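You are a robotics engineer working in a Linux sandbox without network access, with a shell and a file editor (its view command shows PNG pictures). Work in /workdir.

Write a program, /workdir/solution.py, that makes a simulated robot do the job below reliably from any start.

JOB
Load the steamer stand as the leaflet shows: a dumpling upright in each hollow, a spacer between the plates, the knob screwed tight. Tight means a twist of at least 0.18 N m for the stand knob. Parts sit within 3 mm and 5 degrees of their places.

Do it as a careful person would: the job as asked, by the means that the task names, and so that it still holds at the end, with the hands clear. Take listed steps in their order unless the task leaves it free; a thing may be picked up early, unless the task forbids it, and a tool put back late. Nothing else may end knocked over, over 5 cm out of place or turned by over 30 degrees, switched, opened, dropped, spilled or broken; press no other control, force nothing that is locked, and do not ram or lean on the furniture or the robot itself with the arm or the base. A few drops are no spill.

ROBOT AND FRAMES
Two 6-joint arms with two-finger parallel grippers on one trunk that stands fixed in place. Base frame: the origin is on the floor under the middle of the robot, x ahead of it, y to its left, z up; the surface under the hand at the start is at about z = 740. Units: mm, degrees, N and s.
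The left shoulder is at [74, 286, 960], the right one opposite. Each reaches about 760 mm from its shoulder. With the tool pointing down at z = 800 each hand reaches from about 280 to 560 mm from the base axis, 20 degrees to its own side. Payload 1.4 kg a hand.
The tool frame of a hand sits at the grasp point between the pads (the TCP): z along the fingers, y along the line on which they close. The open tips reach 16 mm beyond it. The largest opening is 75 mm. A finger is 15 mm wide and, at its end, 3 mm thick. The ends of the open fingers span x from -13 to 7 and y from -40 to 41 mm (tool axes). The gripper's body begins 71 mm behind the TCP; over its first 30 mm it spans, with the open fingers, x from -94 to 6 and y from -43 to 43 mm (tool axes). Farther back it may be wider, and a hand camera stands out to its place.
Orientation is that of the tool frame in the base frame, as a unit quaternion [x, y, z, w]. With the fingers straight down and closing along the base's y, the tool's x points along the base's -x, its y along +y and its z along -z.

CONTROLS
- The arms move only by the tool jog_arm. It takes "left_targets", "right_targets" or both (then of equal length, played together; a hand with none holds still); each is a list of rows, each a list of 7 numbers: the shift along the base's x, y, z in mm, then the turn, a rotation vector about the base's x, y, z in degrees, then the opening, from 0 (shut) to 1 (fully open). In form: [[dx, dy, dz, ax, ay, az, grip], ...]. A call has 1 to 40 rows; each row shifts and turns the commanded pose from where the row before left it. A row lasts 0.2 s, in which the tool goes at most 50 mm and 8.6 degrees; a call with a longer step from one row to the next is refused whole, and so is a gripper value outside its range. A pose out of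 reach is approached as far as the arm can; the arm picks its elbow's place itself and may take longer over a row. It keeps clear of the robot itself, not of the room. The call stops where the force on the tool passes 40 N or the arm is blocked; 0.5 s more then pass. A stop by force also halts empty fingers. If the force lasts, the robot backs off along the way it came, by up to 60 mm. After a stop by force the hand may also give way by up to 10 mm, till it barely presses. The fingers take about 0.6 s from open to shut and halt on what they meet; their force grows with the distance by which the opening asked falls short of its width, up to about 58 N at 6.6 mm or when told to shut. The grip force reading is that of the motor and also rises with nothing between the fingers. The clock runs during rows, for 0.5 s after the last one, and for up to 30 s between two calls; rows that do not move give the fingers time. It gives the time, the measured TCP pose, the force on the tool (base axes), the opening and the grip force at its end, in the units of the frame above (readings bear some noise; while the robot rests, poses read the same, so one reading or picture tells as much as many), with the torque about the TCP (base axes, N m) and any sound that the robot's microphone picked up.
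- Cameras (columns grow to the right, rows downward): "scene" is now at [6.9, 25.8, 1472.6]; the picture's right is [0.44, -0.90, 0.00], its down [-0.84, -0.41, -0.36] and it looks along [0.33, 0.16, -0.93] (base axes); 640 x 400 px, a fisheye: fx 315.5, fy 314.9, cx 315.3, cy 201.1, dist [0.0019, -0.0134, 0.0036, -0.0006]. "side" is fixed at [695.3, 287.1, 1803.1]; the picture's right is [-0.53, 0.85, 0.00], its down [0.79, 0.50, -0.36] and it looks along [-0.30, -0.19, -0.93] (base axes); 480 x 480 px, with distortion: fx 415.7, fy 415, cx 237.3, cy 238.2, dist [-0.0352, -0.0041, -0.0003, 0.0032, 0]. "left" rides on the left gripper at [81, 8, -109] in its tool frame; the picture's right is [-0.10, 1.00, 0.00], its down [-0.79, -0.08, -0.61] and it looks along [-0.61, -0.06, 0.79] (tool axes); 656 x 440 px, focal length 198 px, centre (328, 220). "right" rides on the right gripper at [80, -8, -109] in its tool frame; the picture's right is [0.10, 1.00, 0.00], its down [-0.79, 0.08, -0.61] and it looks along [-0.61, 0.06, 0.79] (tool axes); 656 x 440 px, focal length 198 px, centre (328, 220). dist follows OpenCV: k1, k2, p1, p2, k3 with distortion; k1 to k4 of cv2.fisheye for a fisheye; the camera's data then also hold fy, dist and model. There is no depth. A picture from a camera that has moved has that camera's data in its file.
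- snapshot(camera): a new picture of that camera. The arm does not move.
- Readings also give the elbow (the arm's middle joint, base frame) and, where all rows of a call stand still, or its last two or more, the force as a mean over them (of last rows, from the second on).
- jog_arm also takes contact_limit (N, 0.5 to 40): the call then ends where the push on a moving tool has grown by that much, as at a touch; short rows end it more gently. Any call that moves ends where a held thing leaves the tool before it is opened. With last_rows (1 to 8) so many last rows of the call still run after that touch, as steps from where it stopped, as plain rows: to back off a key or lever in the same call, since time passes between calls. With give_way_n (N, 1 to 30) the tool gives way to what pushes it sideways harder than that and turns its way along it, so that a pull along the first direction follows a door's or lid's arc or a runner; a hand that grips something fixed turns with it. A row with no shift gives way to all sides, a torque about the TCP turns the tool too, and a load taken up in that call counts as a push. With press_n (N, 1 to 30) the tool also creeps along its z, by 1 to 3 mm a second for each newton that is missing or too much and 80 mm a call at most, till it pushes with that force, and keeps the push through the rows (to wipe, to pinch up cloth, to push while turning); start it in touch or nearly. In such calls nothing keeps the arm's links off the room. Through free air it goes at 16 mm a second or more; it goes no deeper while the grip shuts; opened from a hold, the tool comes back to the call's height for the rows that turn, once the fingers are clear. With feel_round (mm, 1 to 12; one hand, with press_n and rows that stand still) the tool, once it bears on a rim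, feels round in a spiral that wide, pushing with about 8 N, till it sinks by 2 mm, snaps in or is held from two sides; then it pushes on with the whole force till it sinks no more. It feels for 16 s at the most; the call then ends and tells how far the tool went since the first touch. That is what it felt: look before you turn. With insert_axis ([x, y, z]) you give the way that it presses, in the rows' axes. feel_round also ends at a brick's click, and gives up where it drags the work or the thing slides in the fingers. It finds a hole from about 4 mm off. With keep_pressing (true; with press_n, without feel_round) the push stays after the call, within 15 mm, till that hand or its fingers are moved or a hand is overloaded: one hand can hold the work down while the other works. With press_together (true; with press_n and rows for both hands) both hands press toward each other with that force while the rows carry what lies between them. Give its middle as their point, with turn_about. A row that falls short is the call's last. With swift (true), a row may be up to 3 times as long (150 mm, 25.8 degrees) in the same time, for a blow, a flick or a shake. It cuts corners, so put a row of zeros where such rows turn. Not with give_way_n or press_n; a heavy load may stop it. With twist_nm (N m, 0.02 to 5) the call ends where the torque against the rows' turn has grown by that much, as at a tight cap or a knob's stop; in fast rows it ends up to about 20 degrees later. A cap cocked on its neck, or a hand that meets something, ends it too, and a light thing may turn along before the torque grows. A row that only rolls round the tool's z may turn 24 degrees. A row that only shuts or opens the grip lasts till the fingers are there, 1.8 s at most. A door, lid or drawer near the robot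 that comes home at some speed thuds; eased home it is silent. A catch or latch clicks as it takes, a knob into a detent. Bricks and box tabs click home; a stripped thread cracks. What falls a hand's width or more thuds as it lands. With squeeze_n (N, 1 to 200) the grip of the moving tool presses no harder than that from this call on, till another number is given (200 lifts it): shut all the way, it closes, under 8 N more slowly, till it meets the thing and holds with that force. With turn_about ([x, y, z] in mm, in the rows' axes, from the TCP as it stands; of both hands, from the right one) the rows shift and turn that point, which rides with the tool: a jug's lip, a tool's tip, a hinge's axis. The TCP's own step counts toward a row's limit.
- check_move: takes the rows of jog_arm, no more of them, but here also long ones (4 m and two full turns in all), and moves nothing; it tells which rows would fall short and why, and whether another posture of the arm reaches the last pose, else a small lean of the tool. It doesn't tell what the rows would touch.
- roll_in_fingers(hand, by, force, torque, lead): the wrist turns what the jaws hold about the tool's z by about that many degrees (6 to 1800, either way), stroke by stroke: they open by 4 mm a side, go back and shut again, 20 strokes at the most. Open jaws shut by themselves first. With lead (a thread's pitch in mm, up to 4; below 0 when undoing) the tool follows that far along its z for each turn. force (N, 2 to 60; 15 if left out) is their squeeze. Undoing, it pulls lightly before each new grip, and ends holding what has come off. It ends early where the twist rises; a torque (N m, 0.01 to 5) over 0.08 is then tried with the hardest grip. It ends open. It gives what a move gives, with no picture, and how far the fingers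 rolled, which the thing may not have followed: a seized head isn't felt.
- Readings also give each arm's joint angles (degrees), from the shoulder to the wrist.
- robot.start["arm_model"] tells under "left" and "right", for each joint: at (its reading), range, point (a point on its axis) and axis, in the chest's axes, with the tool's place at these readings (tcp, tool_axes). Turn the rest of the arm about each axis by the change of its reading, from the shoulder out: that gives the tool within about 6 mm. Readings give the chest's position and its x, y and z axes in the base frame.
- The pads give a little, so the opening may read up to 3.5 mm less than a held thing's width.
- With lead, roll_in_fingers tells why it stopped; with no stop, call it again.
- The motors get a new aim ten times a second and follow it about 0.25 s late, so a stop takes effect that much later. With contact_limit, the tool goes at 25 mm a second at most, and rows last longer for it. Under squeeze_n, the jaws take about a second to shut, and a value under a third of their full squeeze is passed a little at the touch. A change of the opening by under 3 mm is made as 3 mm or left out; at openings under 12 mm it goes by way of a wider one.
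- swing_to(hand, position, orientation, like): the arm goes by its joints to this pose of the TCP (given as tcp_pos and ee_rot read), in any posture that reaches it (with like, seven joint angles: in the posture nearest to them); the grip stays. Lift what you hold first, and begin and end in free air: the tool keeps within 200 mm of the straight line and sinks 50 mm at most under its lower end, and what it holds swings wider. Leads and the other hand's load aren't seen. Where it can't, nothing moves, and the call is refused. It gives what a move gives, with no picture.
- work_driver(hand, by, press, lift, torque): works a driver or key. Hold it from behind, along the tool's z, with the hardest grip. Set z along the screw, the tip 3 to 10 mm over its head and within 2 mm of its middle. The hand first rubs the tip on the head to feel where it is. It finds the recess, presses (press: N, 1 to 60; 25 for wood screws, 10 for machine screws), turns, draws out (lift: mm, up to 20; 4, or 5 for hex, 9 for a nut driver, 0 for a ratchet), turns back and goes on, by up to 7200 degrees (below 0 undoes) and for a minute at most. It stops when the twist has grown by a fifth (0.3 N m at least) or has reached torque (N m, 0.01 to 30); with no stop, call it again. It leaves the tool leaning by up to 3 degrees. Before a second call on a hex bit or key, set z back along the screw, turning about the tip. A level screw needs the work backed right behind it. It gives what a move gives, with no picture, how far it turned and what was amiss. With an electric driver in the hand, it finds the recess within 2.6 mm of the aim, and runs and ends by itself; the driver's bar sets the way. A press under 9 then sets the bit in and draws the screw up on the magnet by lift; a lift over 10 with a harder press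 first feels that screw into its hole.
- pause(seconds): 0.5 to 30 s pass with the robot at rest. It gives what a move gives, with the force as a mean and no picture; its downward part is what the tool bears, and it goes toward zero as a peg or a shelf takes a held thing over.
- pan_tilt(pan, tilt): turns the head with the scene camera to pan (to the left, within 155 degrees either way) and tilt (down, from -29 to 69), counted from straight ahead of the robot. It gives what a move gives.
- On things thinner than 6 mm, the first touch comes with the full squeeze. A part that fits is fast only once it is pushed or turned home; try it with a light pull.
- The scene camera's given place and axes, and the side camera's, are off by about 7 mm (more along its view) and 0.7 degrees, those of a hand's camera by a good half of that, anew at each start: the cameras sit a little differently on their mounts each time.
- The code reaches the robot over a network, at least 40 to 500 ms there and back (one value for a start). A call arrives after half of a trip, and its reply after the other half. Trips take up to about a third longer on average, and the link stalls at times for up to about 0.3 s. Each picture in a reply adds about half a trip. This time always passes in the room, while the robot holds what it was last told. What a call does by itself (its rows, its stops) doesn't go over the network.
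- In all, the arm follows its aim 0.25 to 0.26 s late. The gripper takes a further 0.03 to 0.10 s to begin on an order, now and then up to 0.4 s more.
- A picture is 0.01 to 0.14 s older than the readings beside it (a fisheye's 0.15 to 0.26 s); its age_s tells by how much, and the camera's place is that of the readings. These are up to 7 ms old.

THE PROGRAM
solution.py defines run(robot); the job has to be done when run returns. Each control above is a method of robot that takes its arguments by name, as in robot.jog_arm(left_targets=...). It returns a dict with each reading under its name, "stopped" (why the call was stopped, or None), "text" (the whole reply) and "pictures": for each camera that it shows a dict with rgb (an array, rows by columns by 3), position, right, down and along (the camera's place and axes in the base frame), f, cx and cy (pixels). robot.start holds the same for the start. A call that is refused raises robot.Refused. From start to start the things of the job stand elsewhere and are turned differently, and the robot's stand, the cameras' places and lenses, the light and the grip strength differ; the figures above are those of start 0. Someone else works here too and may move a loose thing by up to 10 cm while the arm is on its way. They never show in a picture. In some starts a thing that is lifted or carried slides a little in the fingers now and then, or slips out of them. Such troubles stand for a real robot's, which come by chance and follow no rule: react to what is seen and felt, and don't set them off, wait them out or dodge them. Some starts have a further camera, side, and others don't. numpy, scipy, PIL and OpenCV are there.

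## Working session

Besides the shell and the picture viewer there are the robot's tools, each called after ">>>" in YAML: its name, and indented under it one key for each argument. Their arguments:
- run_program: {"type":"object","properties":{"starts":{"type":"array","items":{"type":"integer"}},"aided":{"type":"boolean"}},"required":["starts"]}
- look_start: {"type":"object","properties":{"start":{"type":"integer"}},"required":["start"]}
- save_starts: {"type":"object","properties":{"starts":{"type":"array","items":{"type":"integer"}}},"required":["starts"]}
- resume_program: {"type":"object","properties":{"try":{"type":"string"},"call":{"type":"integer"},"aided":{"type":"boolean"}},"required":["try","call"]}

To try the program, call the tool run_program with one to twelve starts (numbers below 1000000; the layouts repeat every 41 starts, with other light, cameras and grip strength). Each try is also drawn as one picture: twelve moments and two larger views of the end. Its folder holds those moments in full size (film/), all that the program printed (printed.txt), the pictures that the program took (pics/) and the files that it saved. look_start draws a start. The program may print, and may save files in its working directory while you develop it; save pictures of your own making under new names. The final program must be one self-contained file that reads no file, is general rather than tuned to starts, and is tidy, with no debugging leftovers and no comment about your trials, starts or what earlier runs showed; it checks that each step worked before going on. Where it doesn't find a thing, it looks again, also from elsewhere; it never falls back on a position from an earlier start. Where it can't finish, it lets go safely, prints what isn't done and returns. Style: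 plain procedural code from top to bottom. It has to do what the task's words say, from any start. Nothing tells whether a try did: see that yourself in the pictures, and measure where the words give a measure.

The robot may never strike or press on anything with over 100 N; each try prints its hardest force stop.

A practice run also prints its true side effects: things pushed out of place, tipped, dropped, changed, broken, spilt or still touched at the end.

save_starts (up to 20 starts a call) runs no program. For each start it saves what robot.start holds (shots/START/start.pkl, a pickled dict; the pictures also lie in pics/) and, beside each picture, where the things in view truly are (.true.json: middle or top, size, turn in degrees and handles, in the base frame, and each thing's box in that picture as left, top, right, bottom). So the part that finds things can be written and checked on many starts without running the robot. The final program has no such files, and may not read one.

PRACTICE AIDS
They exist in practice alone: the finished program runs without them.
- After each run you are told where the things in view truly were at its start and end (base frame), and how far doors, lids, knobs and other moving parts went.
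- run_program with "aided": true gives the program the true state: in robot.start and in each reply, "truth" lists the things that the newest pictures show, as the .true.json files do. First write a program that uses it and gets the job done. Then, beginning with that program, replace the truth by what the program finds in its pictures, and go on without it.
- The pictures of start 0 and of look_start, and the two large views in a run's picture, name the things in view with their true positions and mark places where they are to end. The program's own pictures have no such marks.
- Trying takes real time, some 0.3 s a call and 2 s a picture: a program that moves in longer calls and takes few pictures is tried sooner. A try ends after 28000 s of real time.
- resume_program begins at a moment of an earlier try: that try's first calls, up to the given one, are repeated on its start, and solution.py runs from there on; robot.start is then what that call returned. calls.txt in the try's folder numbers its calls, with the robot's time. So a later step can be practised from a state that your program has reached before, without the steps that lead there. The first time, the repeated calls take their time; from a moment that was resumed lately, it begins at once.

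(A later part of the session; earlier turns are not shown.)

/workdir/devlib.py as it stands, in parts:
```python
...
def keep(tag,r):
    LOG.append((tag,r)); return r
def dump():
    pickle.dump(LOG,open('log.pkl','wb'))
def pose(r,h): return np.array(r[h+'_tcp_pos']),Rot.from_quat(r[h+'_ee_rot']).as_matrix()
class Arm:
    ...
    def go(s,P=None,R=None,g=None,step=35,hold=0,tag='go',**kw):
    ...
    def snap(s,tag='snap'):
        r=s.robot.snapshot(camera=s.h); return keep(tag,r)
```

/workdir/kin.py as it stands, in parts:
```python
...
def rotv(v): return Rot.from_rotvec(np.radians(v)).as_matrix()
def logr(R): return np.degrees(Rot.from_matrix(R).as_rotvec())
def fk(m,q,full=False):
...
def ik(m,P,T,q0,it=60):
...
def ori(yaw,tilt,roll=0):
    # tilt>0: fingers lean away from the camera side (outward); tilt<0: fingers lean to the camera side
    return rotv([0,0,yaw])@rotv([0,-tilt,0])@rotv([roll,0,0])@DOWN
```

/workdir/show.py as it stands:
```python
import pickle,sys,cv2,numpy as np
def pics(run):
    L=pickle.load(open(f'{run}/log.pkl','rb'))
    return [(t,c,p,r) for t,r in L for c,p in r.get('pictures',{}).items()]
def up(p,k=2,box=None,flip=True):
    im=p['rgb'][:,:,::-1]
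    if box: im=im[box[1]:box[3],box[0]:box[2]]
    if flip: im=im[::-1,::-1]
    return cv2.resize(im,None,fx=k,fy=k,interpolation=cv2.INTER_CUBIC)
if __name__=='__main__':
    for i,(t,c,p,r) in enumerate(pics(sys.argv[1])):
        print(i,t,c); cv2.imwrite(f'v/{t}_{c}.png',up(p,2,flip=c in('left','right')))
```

View /workdir/v/a.png

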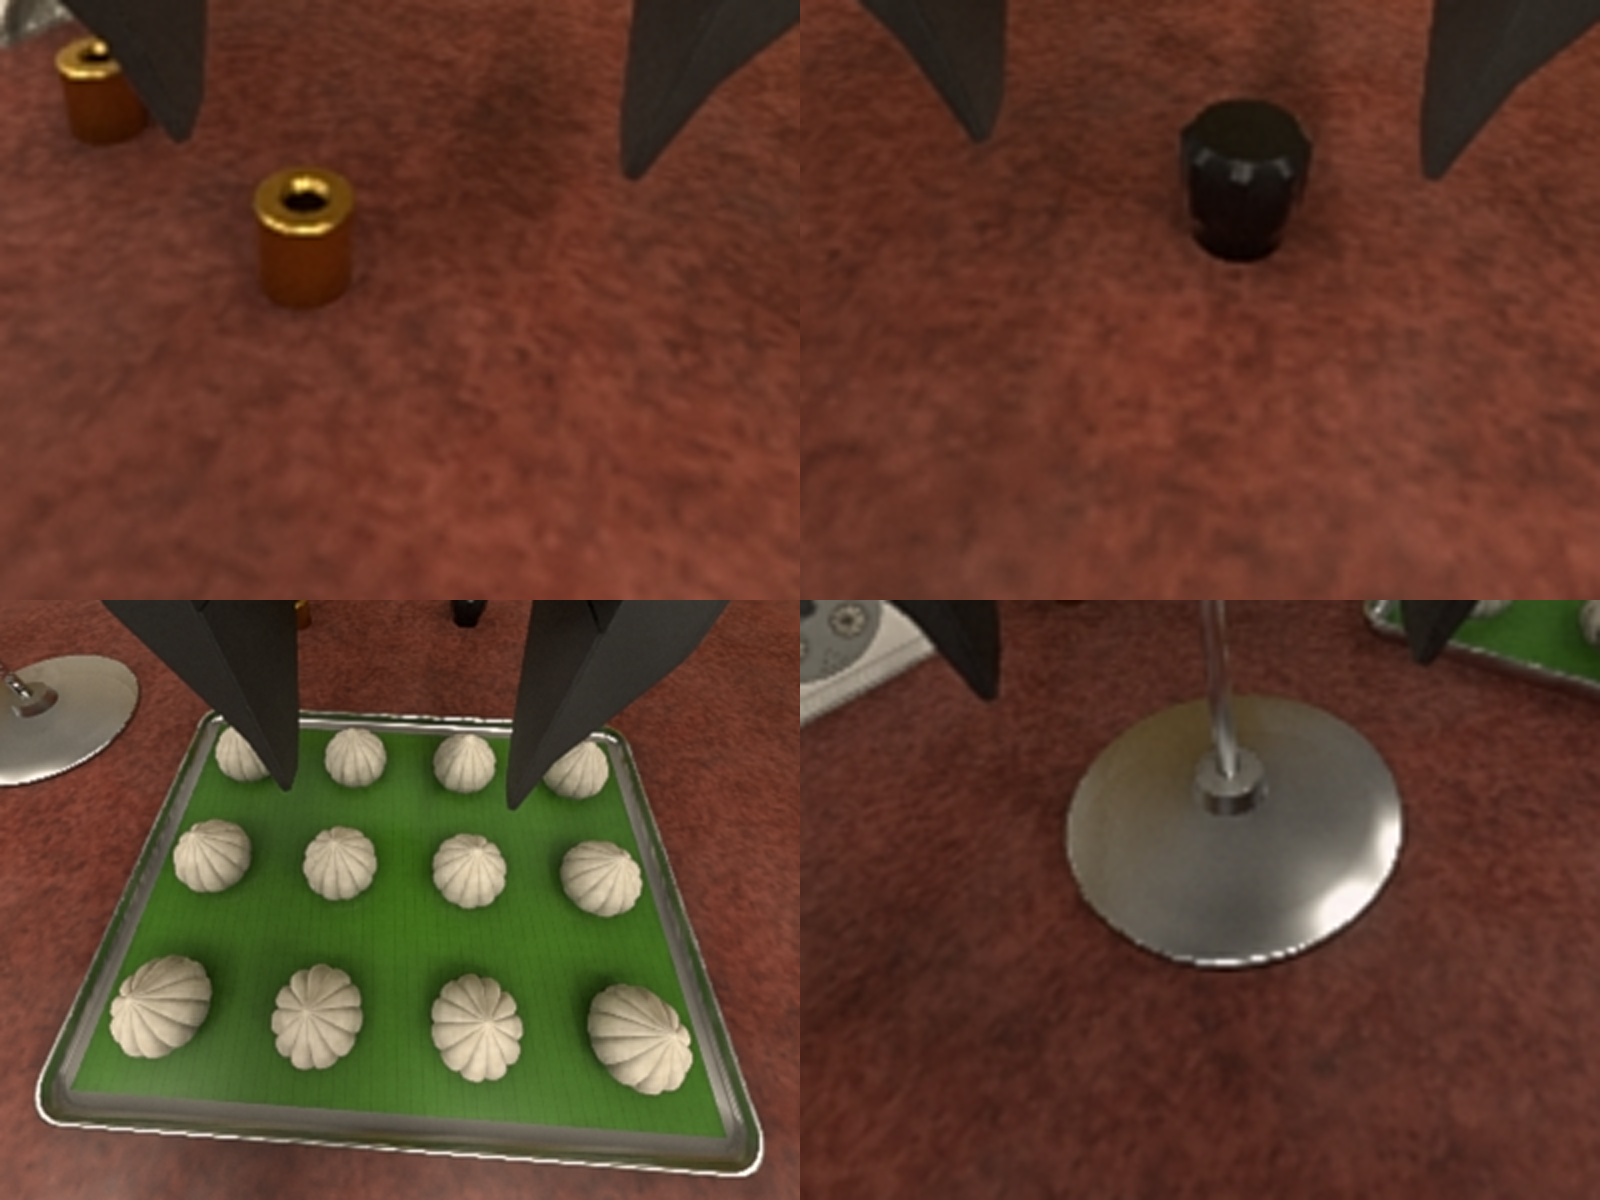

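View /workdir/v/scene_scene.png

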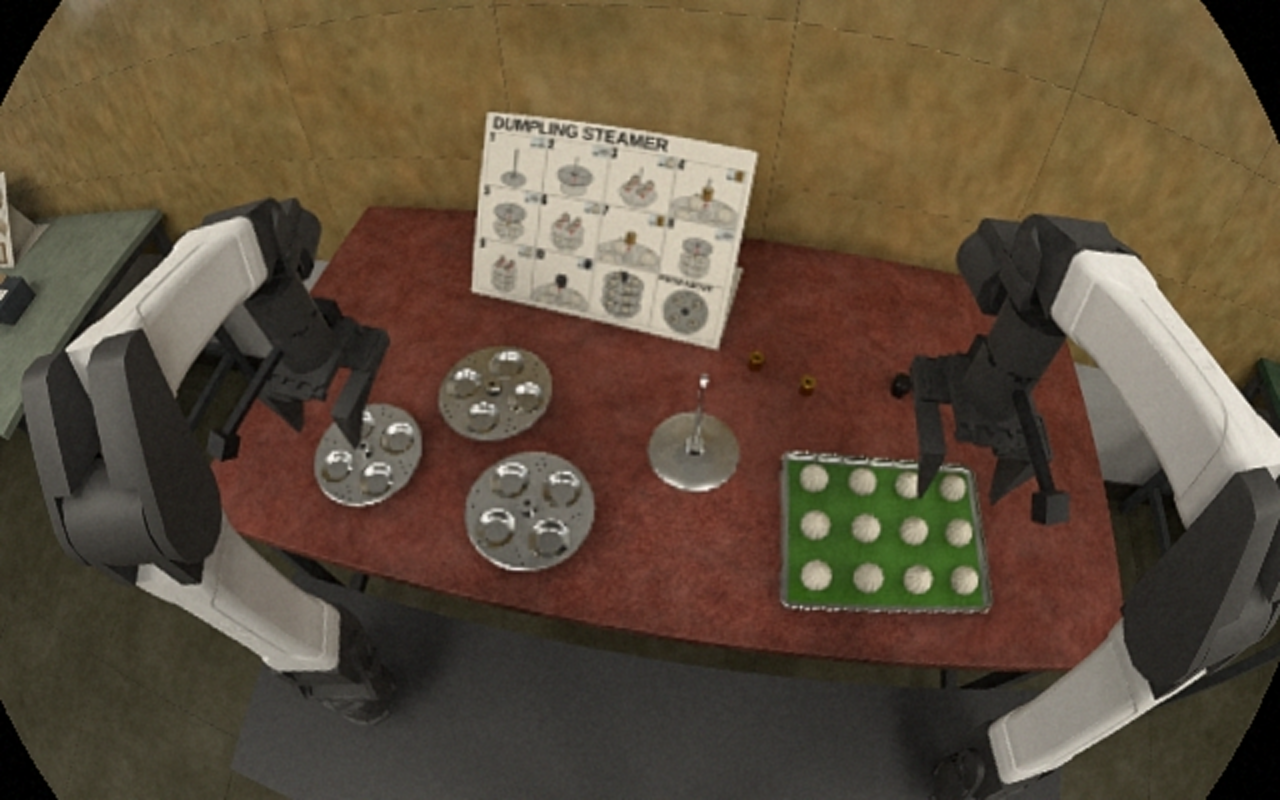

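```bash
cd /workdir
cat >> devlib.py <<'E'
    def goq(s,q,g=None,hold=1,tag='goq',rate=6,**kw):
        q0,_=ik(s.m,s.P,s.R,s.r[s.h+'_joint angles']); q=np.array(q,float); g=s.g if g is None else g
        n=int(np.ceil(abs(q-q0).max()/rate))+1
        while True:
            ps=[(s.P,s.R)]+[fk(s.m,q0+(q-q0)*(i+1)/n) for i in range(n)]
            rows=[[*map(float,b[0]-a[0]),*map(float,logr(b[1]@a[1].T)),g] for a,b in zip(ps,ps[1:])]
            if max(np.linalg.norm(r[:3]) for r in rows)<45 and max(np.linalg.norm(r[3:6]) for r in rows)<8: break
            n+=1
        rows+=[[0,0,0,0,0,0,g]]*hold
        for i in range(0,len(rows),40): r=s.robot.jog_arm(**{s.h+'_targets':rows[i:i+40]},**kw)
        s.P,s.R=ps[-1]; s.g=g; s.r=r; p,Q=pose(r,s.h); r['cmd']=(s.h,s.P,s.R); r['qcmd']=q
        print(tag,s.h,'t',r['time'],'cmd',s.P,'err',p-s.P,'qerr',np.array(r[s.h+'_joint angles'])-q,'F',r[s.h+'_contact_force'],'w',r[s.h+'_width'],'stop',r['stopped'])
        return keep(tag,r)
E
python3 -c "
from kin import *
import pickle
np.set_printoptions(precision=1,suppress=True,linewidth=150)
d0=pickle.load(open('shots/0/start.pkl','rb'))
m=d0['arm_model']['left']
for q in [[45,-10,0,100,-10,90,90],[45,-10,0,100,-10,90,-90],[45,-10,0,100,-10,90,0],[45,-20,0,100,-60,90,0]]:
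    print(q,*fk(m,q))
"
python3 -c "
import pickle,cv2,numpy as np
ims=[cv2.resize(pickle.load(open(f'shots/{s}/start.pkl','rb'))['pictures']['side']['rgb'][:,:,::-1],(320,320),interpolation=cv2.INTER_AREA) for s in range(25)]
cv2.imwrite('v/a.png',np.vstack([np.hstack(ims[i*5:i*5+5]) for i in range(5)]))
"
cat > ex1.py <<'E'
def run(robot):
    keep('start',robot.start)
    try:
        L=Arm(robot,'left')
        robot.pan_tilt(pan=10,tilt=35)
        L.goq([45,-10,0,100,-10,90,90]); keep('s1',robot.snapshot(camera='scene'))
        L.goq([45,-10,0,100,-10,90,90],g=0.3,hold=3); keep('s1c',robot.snapshot(camera='scene')); L.snap('l_03')
        L.goq([45,-10,0,100,-10,90,0],g=1); keep('s2',robot.snapshot(camera='scene'))
        L.goq([45,-10,0,100,-10,90,-90]); keep('s3',robot.snapshot(camera='scene'))
        L.goq([45,-10,0,100,-10,90,-90],g=0,hold=3); keep('s3c',robot.snapshot(camera='scene')); L.snap('l_0')
        L.goq([45,0,0,100,60,90,0],g=1)
        L.go([380,80,1000],ori(0,0),hold=1)
        Rr=Arm(robot,'right')
        Rr.go([330,-200,1060],ori(0,30))
        Rr.go([380,-100,1130],ori(70,65),hold=1); Rr.snap('r1')
        L.go([380,80,1000],ori(-80,0),hold=1); Rr.snap('r2')
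        L.go(g=0.3,hold=3); Rr.snap('r3')
        L.go([380,80,1000],ori(65,0),hold=1); Rr.snap('r4')
    finally: dump()
E
cat kin.py devlib.py ex1.py > solution.py
```

```text
[45, -10, 0, 100, -10, 90, 90] [ 351.2  -53.5 1321.7] [[-0.7  0.1  0.7]
 [-0.7 -0.1 -0.7]
 [-0.  -1.   0.2]]
[45, -10, 0, 100, -10, 90, -90] [ 413.5    8.8 1321.7] [[ 0.7 -0.1  0.7]
 [ 0.7  0.1 -0.7]
 [ 0.   1.   0.2]]
[45, -10, 0, 100, -10, 90, 0] [ 387.8  -27.7 1278.3] [[ 0.1  0.7  0.7]
 [-0.1  0.7 -0.7]
 [-1.   0.   0.2]]
[45, -20, 0, 100, -60, 90, 0] [ 261.    99.1 1520.5] [[ 0.7  0.7  0.2]
 [-0.7  0.7 -0.2]
 [-0.3 -0.   0.9]]
```

View /workdir/v/a.png

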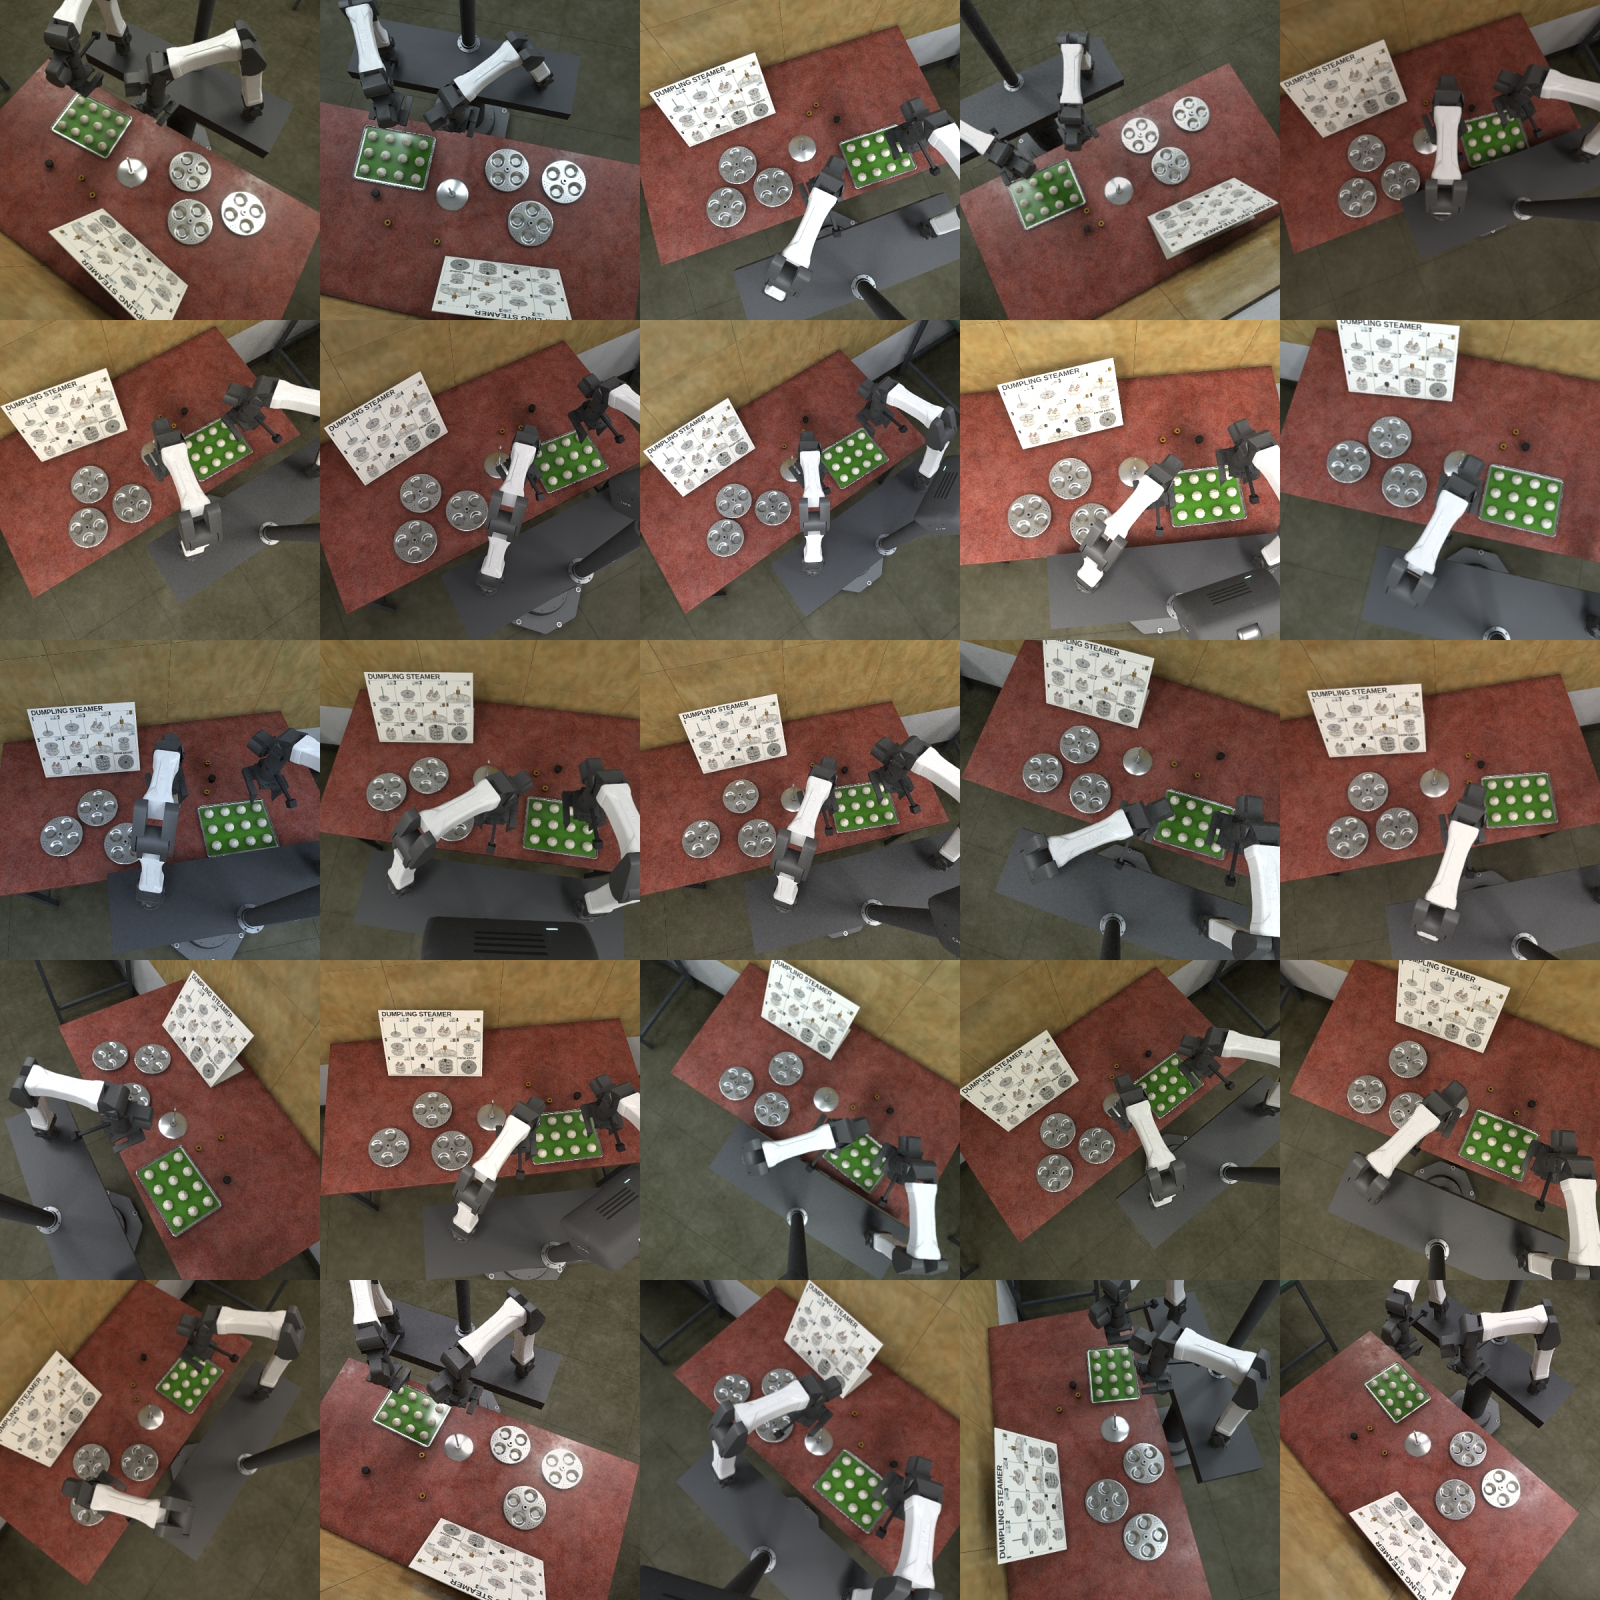

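>>> run_program:
  starts: [0]

```text
start 0: the program ran to its end; ended at 38 s after 24 calls; force stops 0; side effects: none; picture: runs/005_start0/film.png
truly, at the start (base frame, mm): steamer stand middle [475.0, 20.0, 824.0], turned 41.0 degrees; steamer plate middle [346.0, 215.0, 754.0], turned -90.0 degrees; rice dumpling middle [315.0, -153.0, 764.0], turned -86.0 degrees; rice dumpling middle [319.0, -221.0, 764.0], turned -49.0 degrees; rice dumpling middle [324.0, -288.0, 764.0], turned -12.0 degrees; rice dumpling middle [328.0, -356.0, 764.0], turned 25.0 degrees; brass spacer middle [636.0, -52.0, 752.0], turned -112.0 degrees; steamer plate middle [382.0, 470.0, 754.0], turned -95.0 degrees; rice dumpling middle [382.0, -148.0, 764.0], turned -49.0 degrees; rice dumpling middle [387.0, -216.0, 764.0], turned -12.0 degrees; rice dumpling middle [392.0, -284.0, 764.0], turned 25.0 degrees; rice dumpling middle [396.0, -352.0, 764.0], turned 62.0 degrees; brass spacer middle [605.0, -131.0, 752.0], turned -62.0 degrees; steamer plate middle [518.0, 315.0, 754.0], turned -50.0 degrees; rice dumpling middle [450.0, -144.0, 764.0], turned -12.0 degrees; rice dumpling middle [455.0, -211.0, 764.0], turned 25.0 degrees
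truly, at the end (base frame, mm): steamer stand middle [475.0, 20.0, 824.0], turned 41.0 degrees; steamer plate middle [346.0, 215.0, 754.0], turned -90.0 degrees; rice dumpling middle [315.0, -153.0, 764.0], turned -86.0 degrees; rice dumpling middle [319.0, -221.0, 764.0], turned -49.0 degrees; rice dumpling middle [324.0, -288.0, 764.0], turned -12.0 degrees; rice dumpling middle [328.0, -356.0, 764.0], turned 25.0 degrees; brass spacer middle [636.0, -52.0, 752.0], turned -112.0 degrees; steamer plate middle [382.0, 470.0, 754.0], turned -95.0 degrees; rice dumpling middle [382.0, -148.0, 764.0], turned -49.0 degrees; rice dumpling middle [387.0, -216.0, 764.0], turned -12.0 degrees; rice dumpling middle [392.0, -284.0, 764.0], turned 25.0 degrees; rice dumpling middle [396.0, -352.0, 764.0], turned 62.0 degrees; brass spacer middle [605.0, -131.0, 752.0], turned -62.0 degrees; steamer plate middle [518.0, 315.0, 754.0], turned -50.0 degrees; rice dumpling middle [450.0, -144.0, 764.0], turned -12.0 degrees; rice dumpling middle [455.0, -211.0, 764.0], turned 25.0 degrees
goq left t 5.5 cmd [ 351.2  -53.5 1321.7] err [-0.  -1.4  0.3] qerr [-0.1  0.4  0.  -1.2  1.5 -0.6 -0.7] F [-0.3, -1.3, 1.5] w 75.1 stop None
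goq left t 7.5 cmd [ 351.2  -53.5 1321.7] err [-0.4 -1.8  0.1] qerr [ 0.   0.4  0.  -1.   1.2 -0.5 -0.6] F [0.9, -0.5, 0.4] w 22.4 stop None
goq left t 11.9 cmd [ 387.8  -27.7 1278.3] err [-0.2 -2.3 -1.7] qerr [ 0.   0.4  0.  -0.4  0.5 -0.3  1. ] F [0.7, -0.7, 1.6] w 75.1 stop None
goq left t 16.2 cmd [ 413.5    8.8 1321.7] err [ 0.6 -2.4 -2.4] qerr [ 0.   0.3  0.  -0.4  0.5 -0.3  0.8] F [-0.2, 0.2, 0.0] w 75.1 stop None
goq left t 18.2 cmd [ 413.5    8.8 1321.7] err [ 0.7 -2.1 -2. ] qerr [ 0.   0.3  0.  -0.4  0.5 -0.3  0.3] F [0.3, 0.1, 0.3] w 0.0 stop None
goq left t 22.7 cmd [281.   79.  999.6] err [ 4.3 -3.1  5. ] qerr [ 0.2 -0.3  0.  -0.5 -0.8  0.4 -0.9] F [-0.7, -0.4, -0.3] w 75.1 stop None
go left t 24.8 cmd [ 380.   80. 1000.] err [-10.5   1.6   0.4] [-0.8 -3.  -5.3] F [-2.7, 1.7, -1.4] w 75.1 ff 0.0 stop None [] 0.4
go right t 26.4 cmd [ 330. -200. 1060.] err [-4.3 -0.8  0.3] [0.5 1.6 1. ] F [1.1, -1.0, 2.0] w 75.1 ff 0.0 stop None [] 0.6
go right t 29.6 cmd [ 380. -100. 1130.] err [-6.  -1.7 -6.9] [-0.8  1.8 -1. ] F [-1.6, -0.7, -0.9] w 75.1 ff 0.0 stop None [] 0.6
go left t 31.5 cmd [ 380.   80. 1000.] err [-11.    5.4   0.2] [-2.6 -1.2 43.6] F [-1.8, 1.0, -0.7] w 75.1 ff 0.1 stop None [] 0.4
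go left t 33.4 cmd [ 380.   80. 1000.] err [-11.    4.7  -0.1] [-2.7 -1.1 43.3] F [-1.6, 0.8, -0.8] w 23.1 ff 0.1 stop None [] 0.4
go left t 37.9 cmd [ 380.   80. 1000.] err [-9.1  0.4 -7.7] [ 2.4 -0.4 21.5] F [1.0, 0.0, 0.6] w 23.1 ff 0.1 stop None [] 0.9
```

```bash
cd /workdir; python3 -c "
from show import *
import pickle
for t,r in pickle.load(open('runs/005_start0/log.pkl','rb'))[-10:]:
    if 'left_joint angles' in r: print(t,r['left_joint angles'],r['right_joint angles'],r['text'][:150].replace('\n',' '))
P={t+'_'+c:p for t,c,p,r in pics('runs/005_start0')}
ims=[up(P[k+'_scene'],2,(150,0,550,300),flip=False) for k in ['s1','s1c','s2','s3']]
cv2.imwrite('v/a.png',(255*(np.vstack([np.hstack(ims[:2]),np.hstack(ims[2:])])/255)**0.6).astype(np.uint8))
ims=[up(P[k],1.2) for k in ['r1_right','r2_right','r4_right','l_0_left']]
cv2.imwrite('v/b.png',(255*(np.vstack([np.hstack(ims[:2]),np.hstack(ims[2:])])/255)**0.6).astype(np.uint8))
"
```

```text
go [32.5, 31.9, 0.0, 58.4, 86.6, 90.8, 27.2] [12.3, 8.4, 0.0, 91.3, 80.1, 89.4, 12.1] time: 24.8 left_tcp_pos: [369.5, 81.6, 1000.4] left_ee_rot: [0.046, 0.999, -0.007, 0.026] left_contact_force: [-2.7, 1.7, -1.4] left_torque: [0.02, -0
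go [32.5, 31.9, 0.0, 58.3, 87.0, 90.7, 27.5] [23.4, -10.7, 0.0, 97.3, 66.7, 100.0, 20.1] time: 26.4 left_tcp_pos: [368.8, 81.8, 1001.2] left_ee_rot: [0.043, 0.999, -0.007, 0.024] left_contact_force: [-2.4, 1.3, -1.4] left_torque: [0.01, -0
go [32.5, 31.9, 0.0, 58.2, 87.0, 90.7, 27.5] [15.8, -8.5, 0.0, 97.7, 41.1, 43.6, -29.9] time: 29.6 left_tcp_pos: [369.0, 81.7, 1001.3] left_ee_rot: [0.043, 0.999, -0.007, 0.025] left_contact_force: [-2.1, 0.9, -1.3] left_torque: [0.01, -0
go [34.8, 32.9, 0.0, 56.9, 87.4, 89.6, -1.6] [15.8, -8.5, 0.0, 97.7, 41.1, 43.3, -30.1] time: 31.5 left_tcp_pos: [369.0, 85.4, 1000.2] left_ee_rot: [0.312, 0.95, -0.01, 0.022] left_contact_force: [-1.8, 1.0, -0.7] left_torque: [0.01, -0.0
go [34.8, 33.0, 0.0, 56.8, 87.4, 89.4, -1.9] [15.7, -8.5, 0.0, 97.6, 41.1, 43.3, -30.1] time: 33.4 left_tcp_pos: [369.0, 84.7, 999.9] left_ee_rot: [0.315, 0.949, -0.012, 0.022] left_contact_force: [-1.6, 0.8, -0.8] left_mean force: [-1.78
go [30.2, 20.8, 0.0, 76.7, 83.8, 92.1, 116.7] [15.7, -8.5, 0.0, 97.6, 41.0, 43.3, -30.2] time: 37.9 left_tcp_pos: [370.9, 80.4, 992.3] left_ee_rot: [-0.685, 0.728, 0.016, 0.014] left_contact_force: [1.0, 0.0, 0.6] left_torque: [-0.01, 0.05
```

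View /workdir/v/a.png

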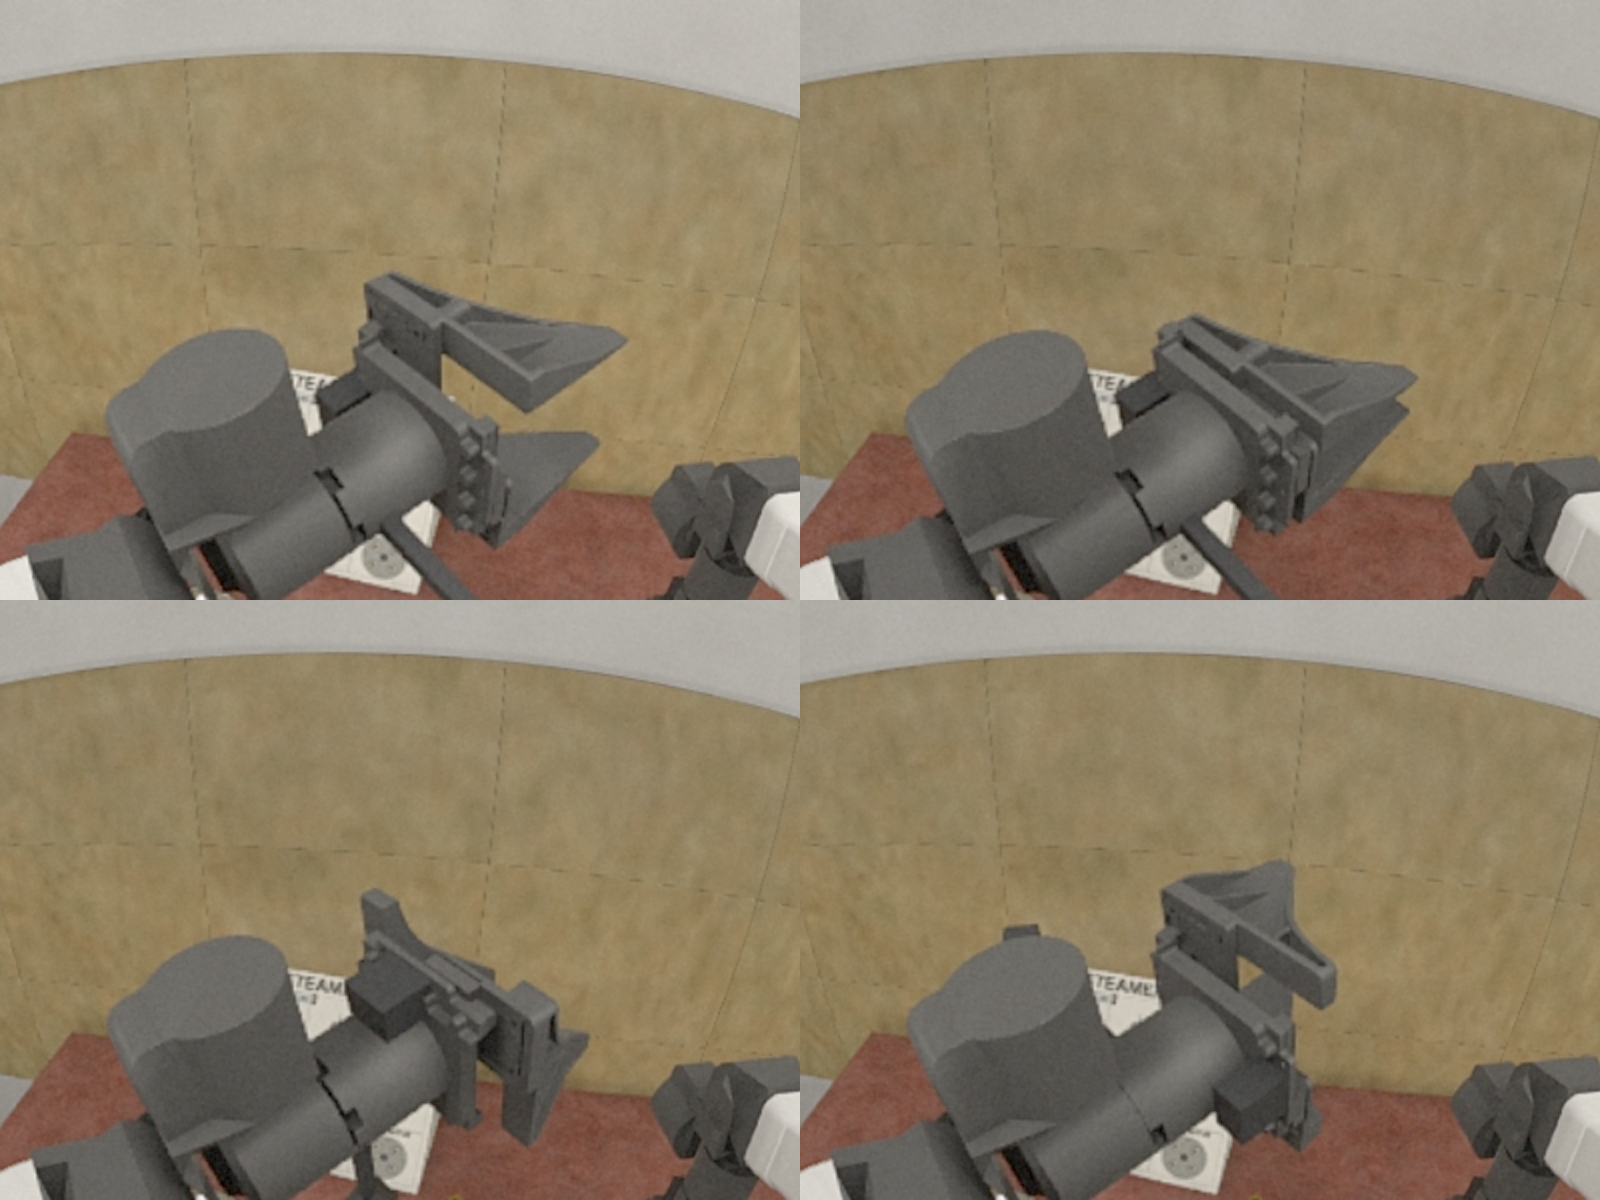

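View /workdir/v/b.png

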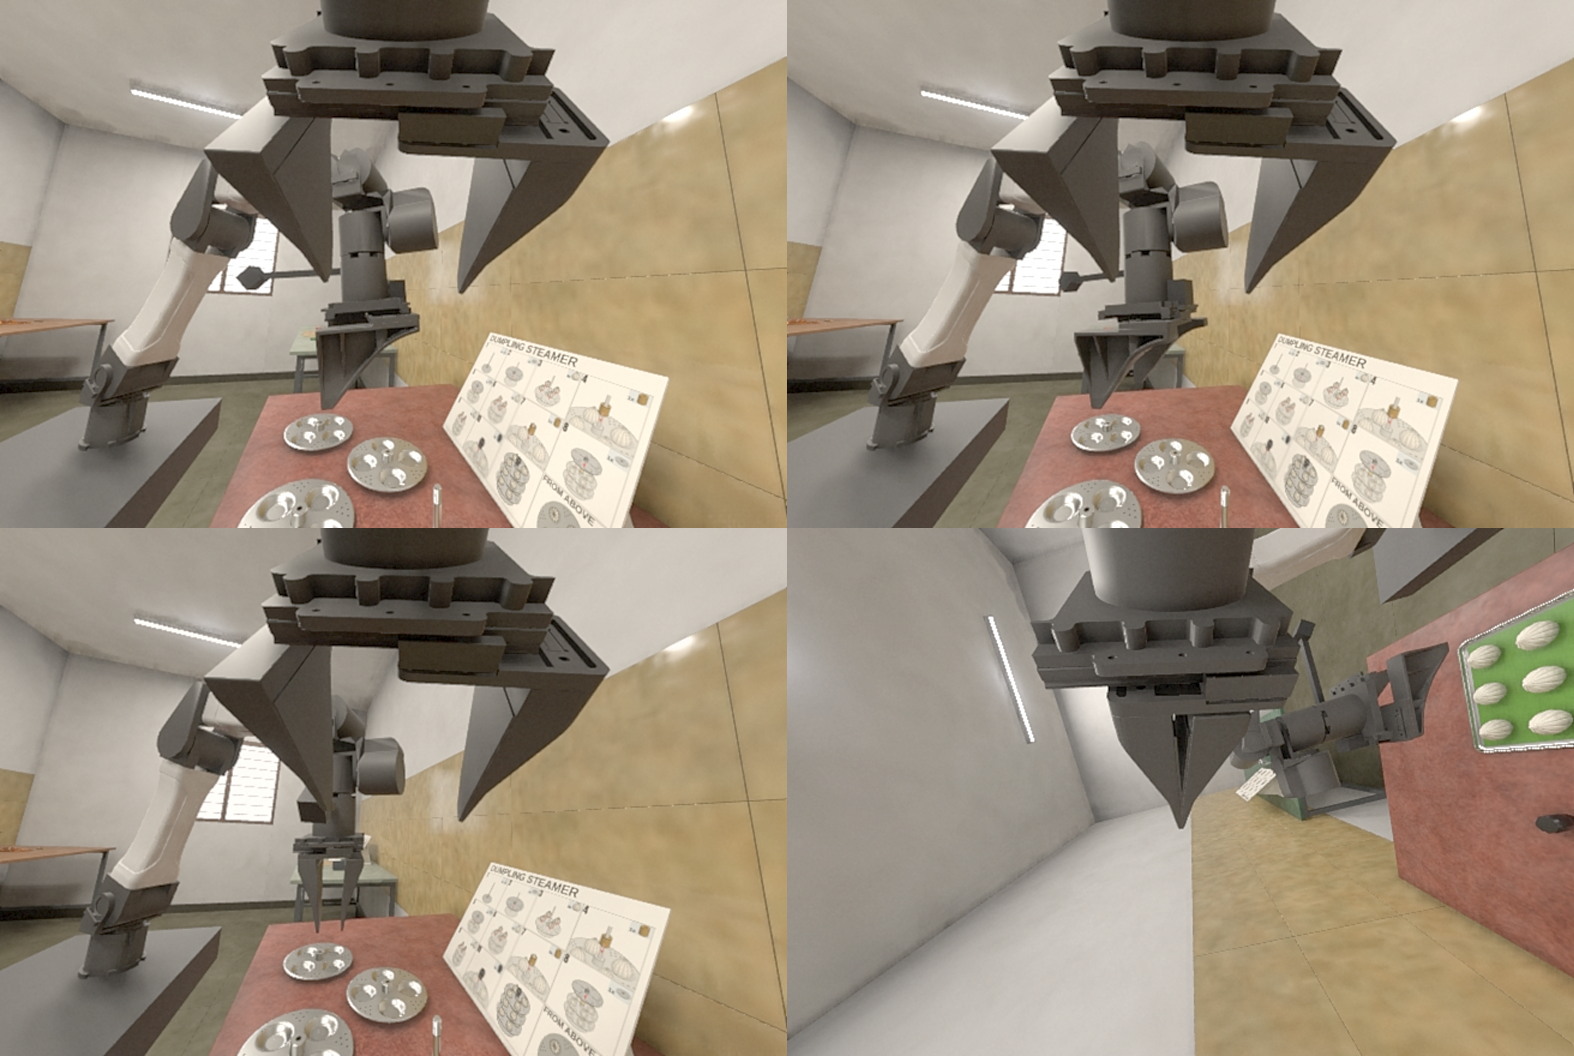

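```bash
cd /workdir; python3 -c "
from show import *
from kin import *
import pickle
L=pickle.load(open('runs/005_start0/log.pkl','rb'))
for t,r in L[-10:]:
    if 'left_joint angles' in r: print(t,[l for l in r['text'].split('\n') if not l.startswith(('left_','right_','chest','head'))])
print([ (t,list(r)) for t,r in L if t=='r1'])
i=[t for t,r in L].index('r1'); r=L[i-1][1]; p=L[i][1]['pictures']['right']
P=np.array(r['left_tcp_pos']); R=Rot.from_quat(r['left_ee_rot']).as_matrix()
C=np.array([p['right'],p['down'],p['along']])
xs=np.arange(130,-150,-0.3); zs=np.arange(-290,40,0.3)
X,Z=np.meshgrid(xs,zs); W=P+X[...,None]*R[:,0]+Z[...,None]*R[:,2]
c=(W-p['position'])@C.T; u=c[...,0]/c[...,2]*p['f']+p['cx']-.5; v=c[...,1]/c[...,2]*p['f']+p['cy']-.5
im=cv2.remap(p['rgb'][:,:,::-1].copy(),u.astype('f4'),v.astype('f4'),cv2.INTER_CUBIC); im=(255*(im/255)**.6).astype(np.uint8)
for x in range(-140,130,20): k=int((130-x)/.3); cv2.line(im,(k,0),(k,2000),(0,255,0) if x==0 else (200,150,0),1); cv2.putText(im,str(x),(k,12),0,.45,(0,0,255))
for z in range(-280,40,20): k=int((z+290)/.3); cv2.line(im,(0,k),(2000,k),(0,255,0) if z==0 else (200,150,0),1); cv2.putText(im,str(z),(0,k),0,.45,(0,0,255))
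cv2.imwrite('v/a.png',im)
"; cat runs/005_start0/calls.txt | cut -c1-200 | tail -12
```

```text
go ['time: 24.8', 'left hand out of reach, approached as far as the arm can: row 8 (row 8: joint 4 at its end (1 is at the shoulder); short by 9.0 mm and 5.0 degrees)', "left joints allow a turn about the tool's z of: [10.0, -90.0]"]
go ['time: 26.4', "right joints allow a turn about the tool's z of: [100.0, -150.0]"]
go ['time: 29.6', "right joints allow a turn about the tool's z of: [150.0, -90.0]"]
go ['time: 31.5', 'left hand out of reach, approached as far as the arm can: row 6 (row 6: joint 4 at its end (1 is at the shoulder); short by 3.0 mm and 7.0 degrees)', "left joints allow a turn about the tool's z of: [120.0, -120.0]"]
go ['time: 33.4', "left joints allow a turn about the tool's z of: [120.0, -120.0]"]
go ['time: 37.9', 'left hand out of reach, approached as far as the arm can: row 19 (row 19: joint 6 at its end (1 is at the shoulder); short by 0.0 mm and 6.0 degrees)', "left joints allow a turn about the tool's z of: [50.0, 0.0]"]
[('r1', ['stopped', 'text', 'taken', 'pictures'])]
13 18.6 s snapshot
14 22.7 s jog_arm
15 24.8 s jog_arm
16 26.4 s jog_arm
17 29.6 s jog_arm
18 29.6 s snapshot
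19 31.5 s jog_arm
20 31.6 s snapshot
21 33.4 s jog_arm
22 33.5 s snapshot
23 37.9 s jog_arm
24 38.0 s snapshot
```

View /workdir/v/a.png

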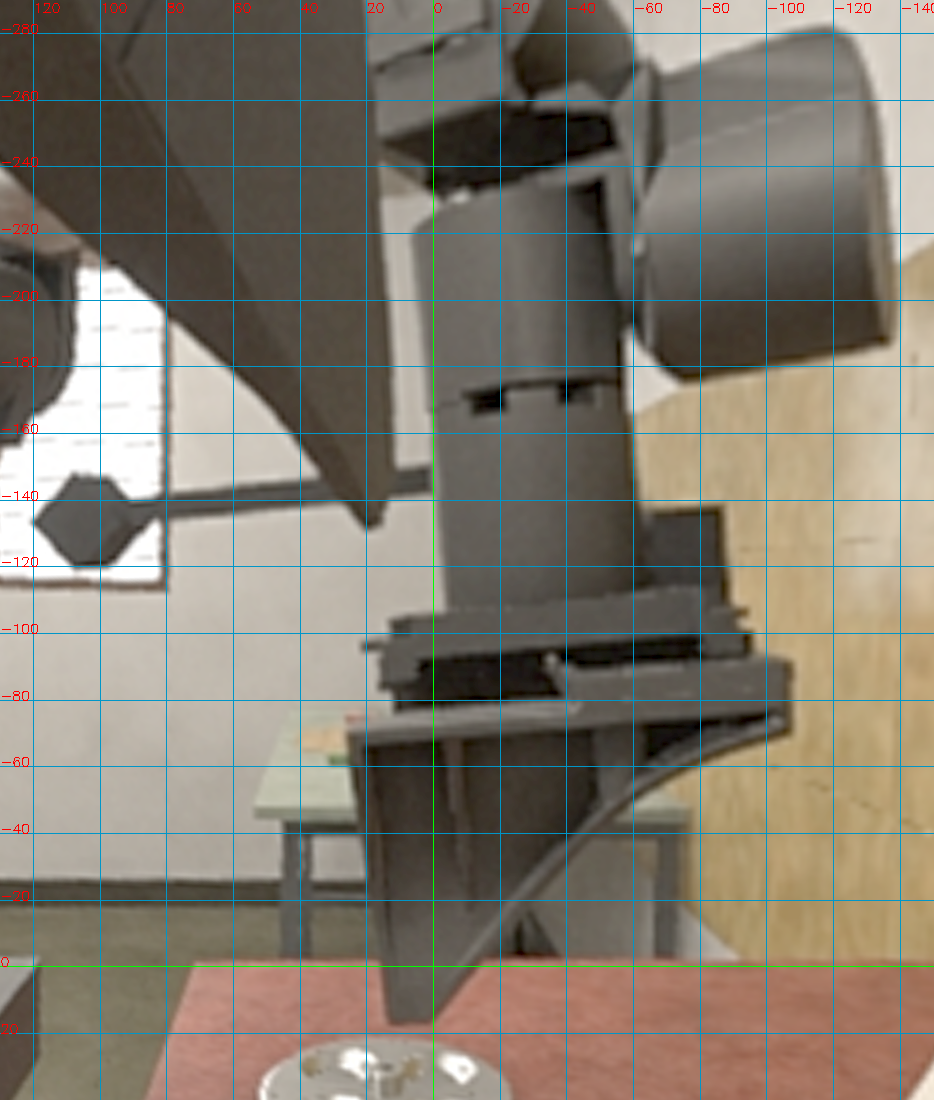

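```bash
cd /workdir
cat > aik.py <<'E'
import numpy as np
from kin import *
# closed form for the arm: returns joint angles (7) or None
def aik(h,P,R):
    s=1 if h=='left' else -1
    W=P-44.05*R[:,0]-166.35*R[:,2]-np.array([60,300*s,960])
    a=np.arctan2(W[1],W[0]); r=np.hypot(W[0],W[1])-20; z=W[2]
    M=rotv([0,0,-np.degrees(a)])@R
    return a,r,z,M
E
python3 -c "
from kin import *
import pickle
d0=pickle.load(open('shots/0/start.pkl','rb'))
m=d0['arm_model']['left']
for z in [756,800,925]:
  print('z',z,' psi:',[0,30,60,90,110,130])
  for tilt in [-40,-30,-20,-10,0,10,20,30,40,45,50,60]:
    row=[]
    for psi in [0,30,60,90,110,130]:
      best=0;q=[0,30,0,80,60,90,psi]
      for r in range(300,800,10):
        q2,e=ik(m,np.array([60+r,300,z]),ori(psi,tilt),q,25)
        if e<1: best=r;q=q2
        elif best: break
        else: q=q2
      row.append(best)
    print('   t',tilt,row)
"
```

```text
z 756  psi: [0, 30, 60, 90, 110, 130]
   t -40 [300, 320, 390, 500, 570, 430]
   t -30 [350, 370, 430, 510, 570, 420]
   t -20 [400, 420, 460, 520, 560, 380]
   t -10 [450, 460, 480, 530, 560, 300]
   t 0 [490, 490, 510, 530, 550, 0]
   t 10 [530, 530, 530, 530, 530, 0]
   t 20 [570, 570, 550, 530, 510, 0]
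   t 30 [610, 600, 570, 530, 490, 0]
   t 40 [650, 640, 590, 520, 0, 0]
   t 45 [670, 650, 600, 510, 0, 0]
   t 50 [690, 670, 610, 510, 0, 0]
   t 60 [720, 690, 620, 480, 0, 0]
z 800  psi: [0, 30, 60, 90, 110, 130]
   t -40 [0, 310, 380, 500, 570, 430]
   t -30 [340, 360, 420, 510, 570, 420]
   t -20 [390, 410, 450, 520, 560, 380]
   t -10 [440, 450, 480, 520, 550, 300]
   t 0 [480, 490, 500, 520, 540, 0]
   t 10 [520, 520, 530, 530, 520, 0]
   t 20 [570, 560, 550, 520, 510, 0]
   t 30 [610, 600, 570, 520, 480, 0]
   t 40 [650, 630, 590, 510, 0, 0]
   t 45 [670, 650, 590, 510, 0, 0]
   t 50 [690, 670, 600, 500, 0, 0]
   t 60 [720, 700, 620, 470, 0, 0]
z 925  psi: [0, 30, 60, 90, 110, 130]
   t -40 [0, 0, 0, 450, 550, 430]
   t -30 [0, 0, 330, 460, 540, 420]
   t -20 [300, 320, 380, 470, 530, 380]
   t -10 [370, 380, 420, 470, 510, 300]
   t 0 [430, 440, 450, 470, 490, 0]
   t 10 [490, 480, 480, 470, 470, 0]
   t 20 [530, 530, 510, 470, 430, 0]
   t 30 [580, 560, 530, 460, 0, 0]
   t 40 [620, 600, 550, 450, 0, 0]
   t 45 [640, 620, 560, 440, 0, 0]
   t 50 [670, 640, 570, 420, 0, 0]
   t 60 [700, 680, 600, 0, 0, 0]
```

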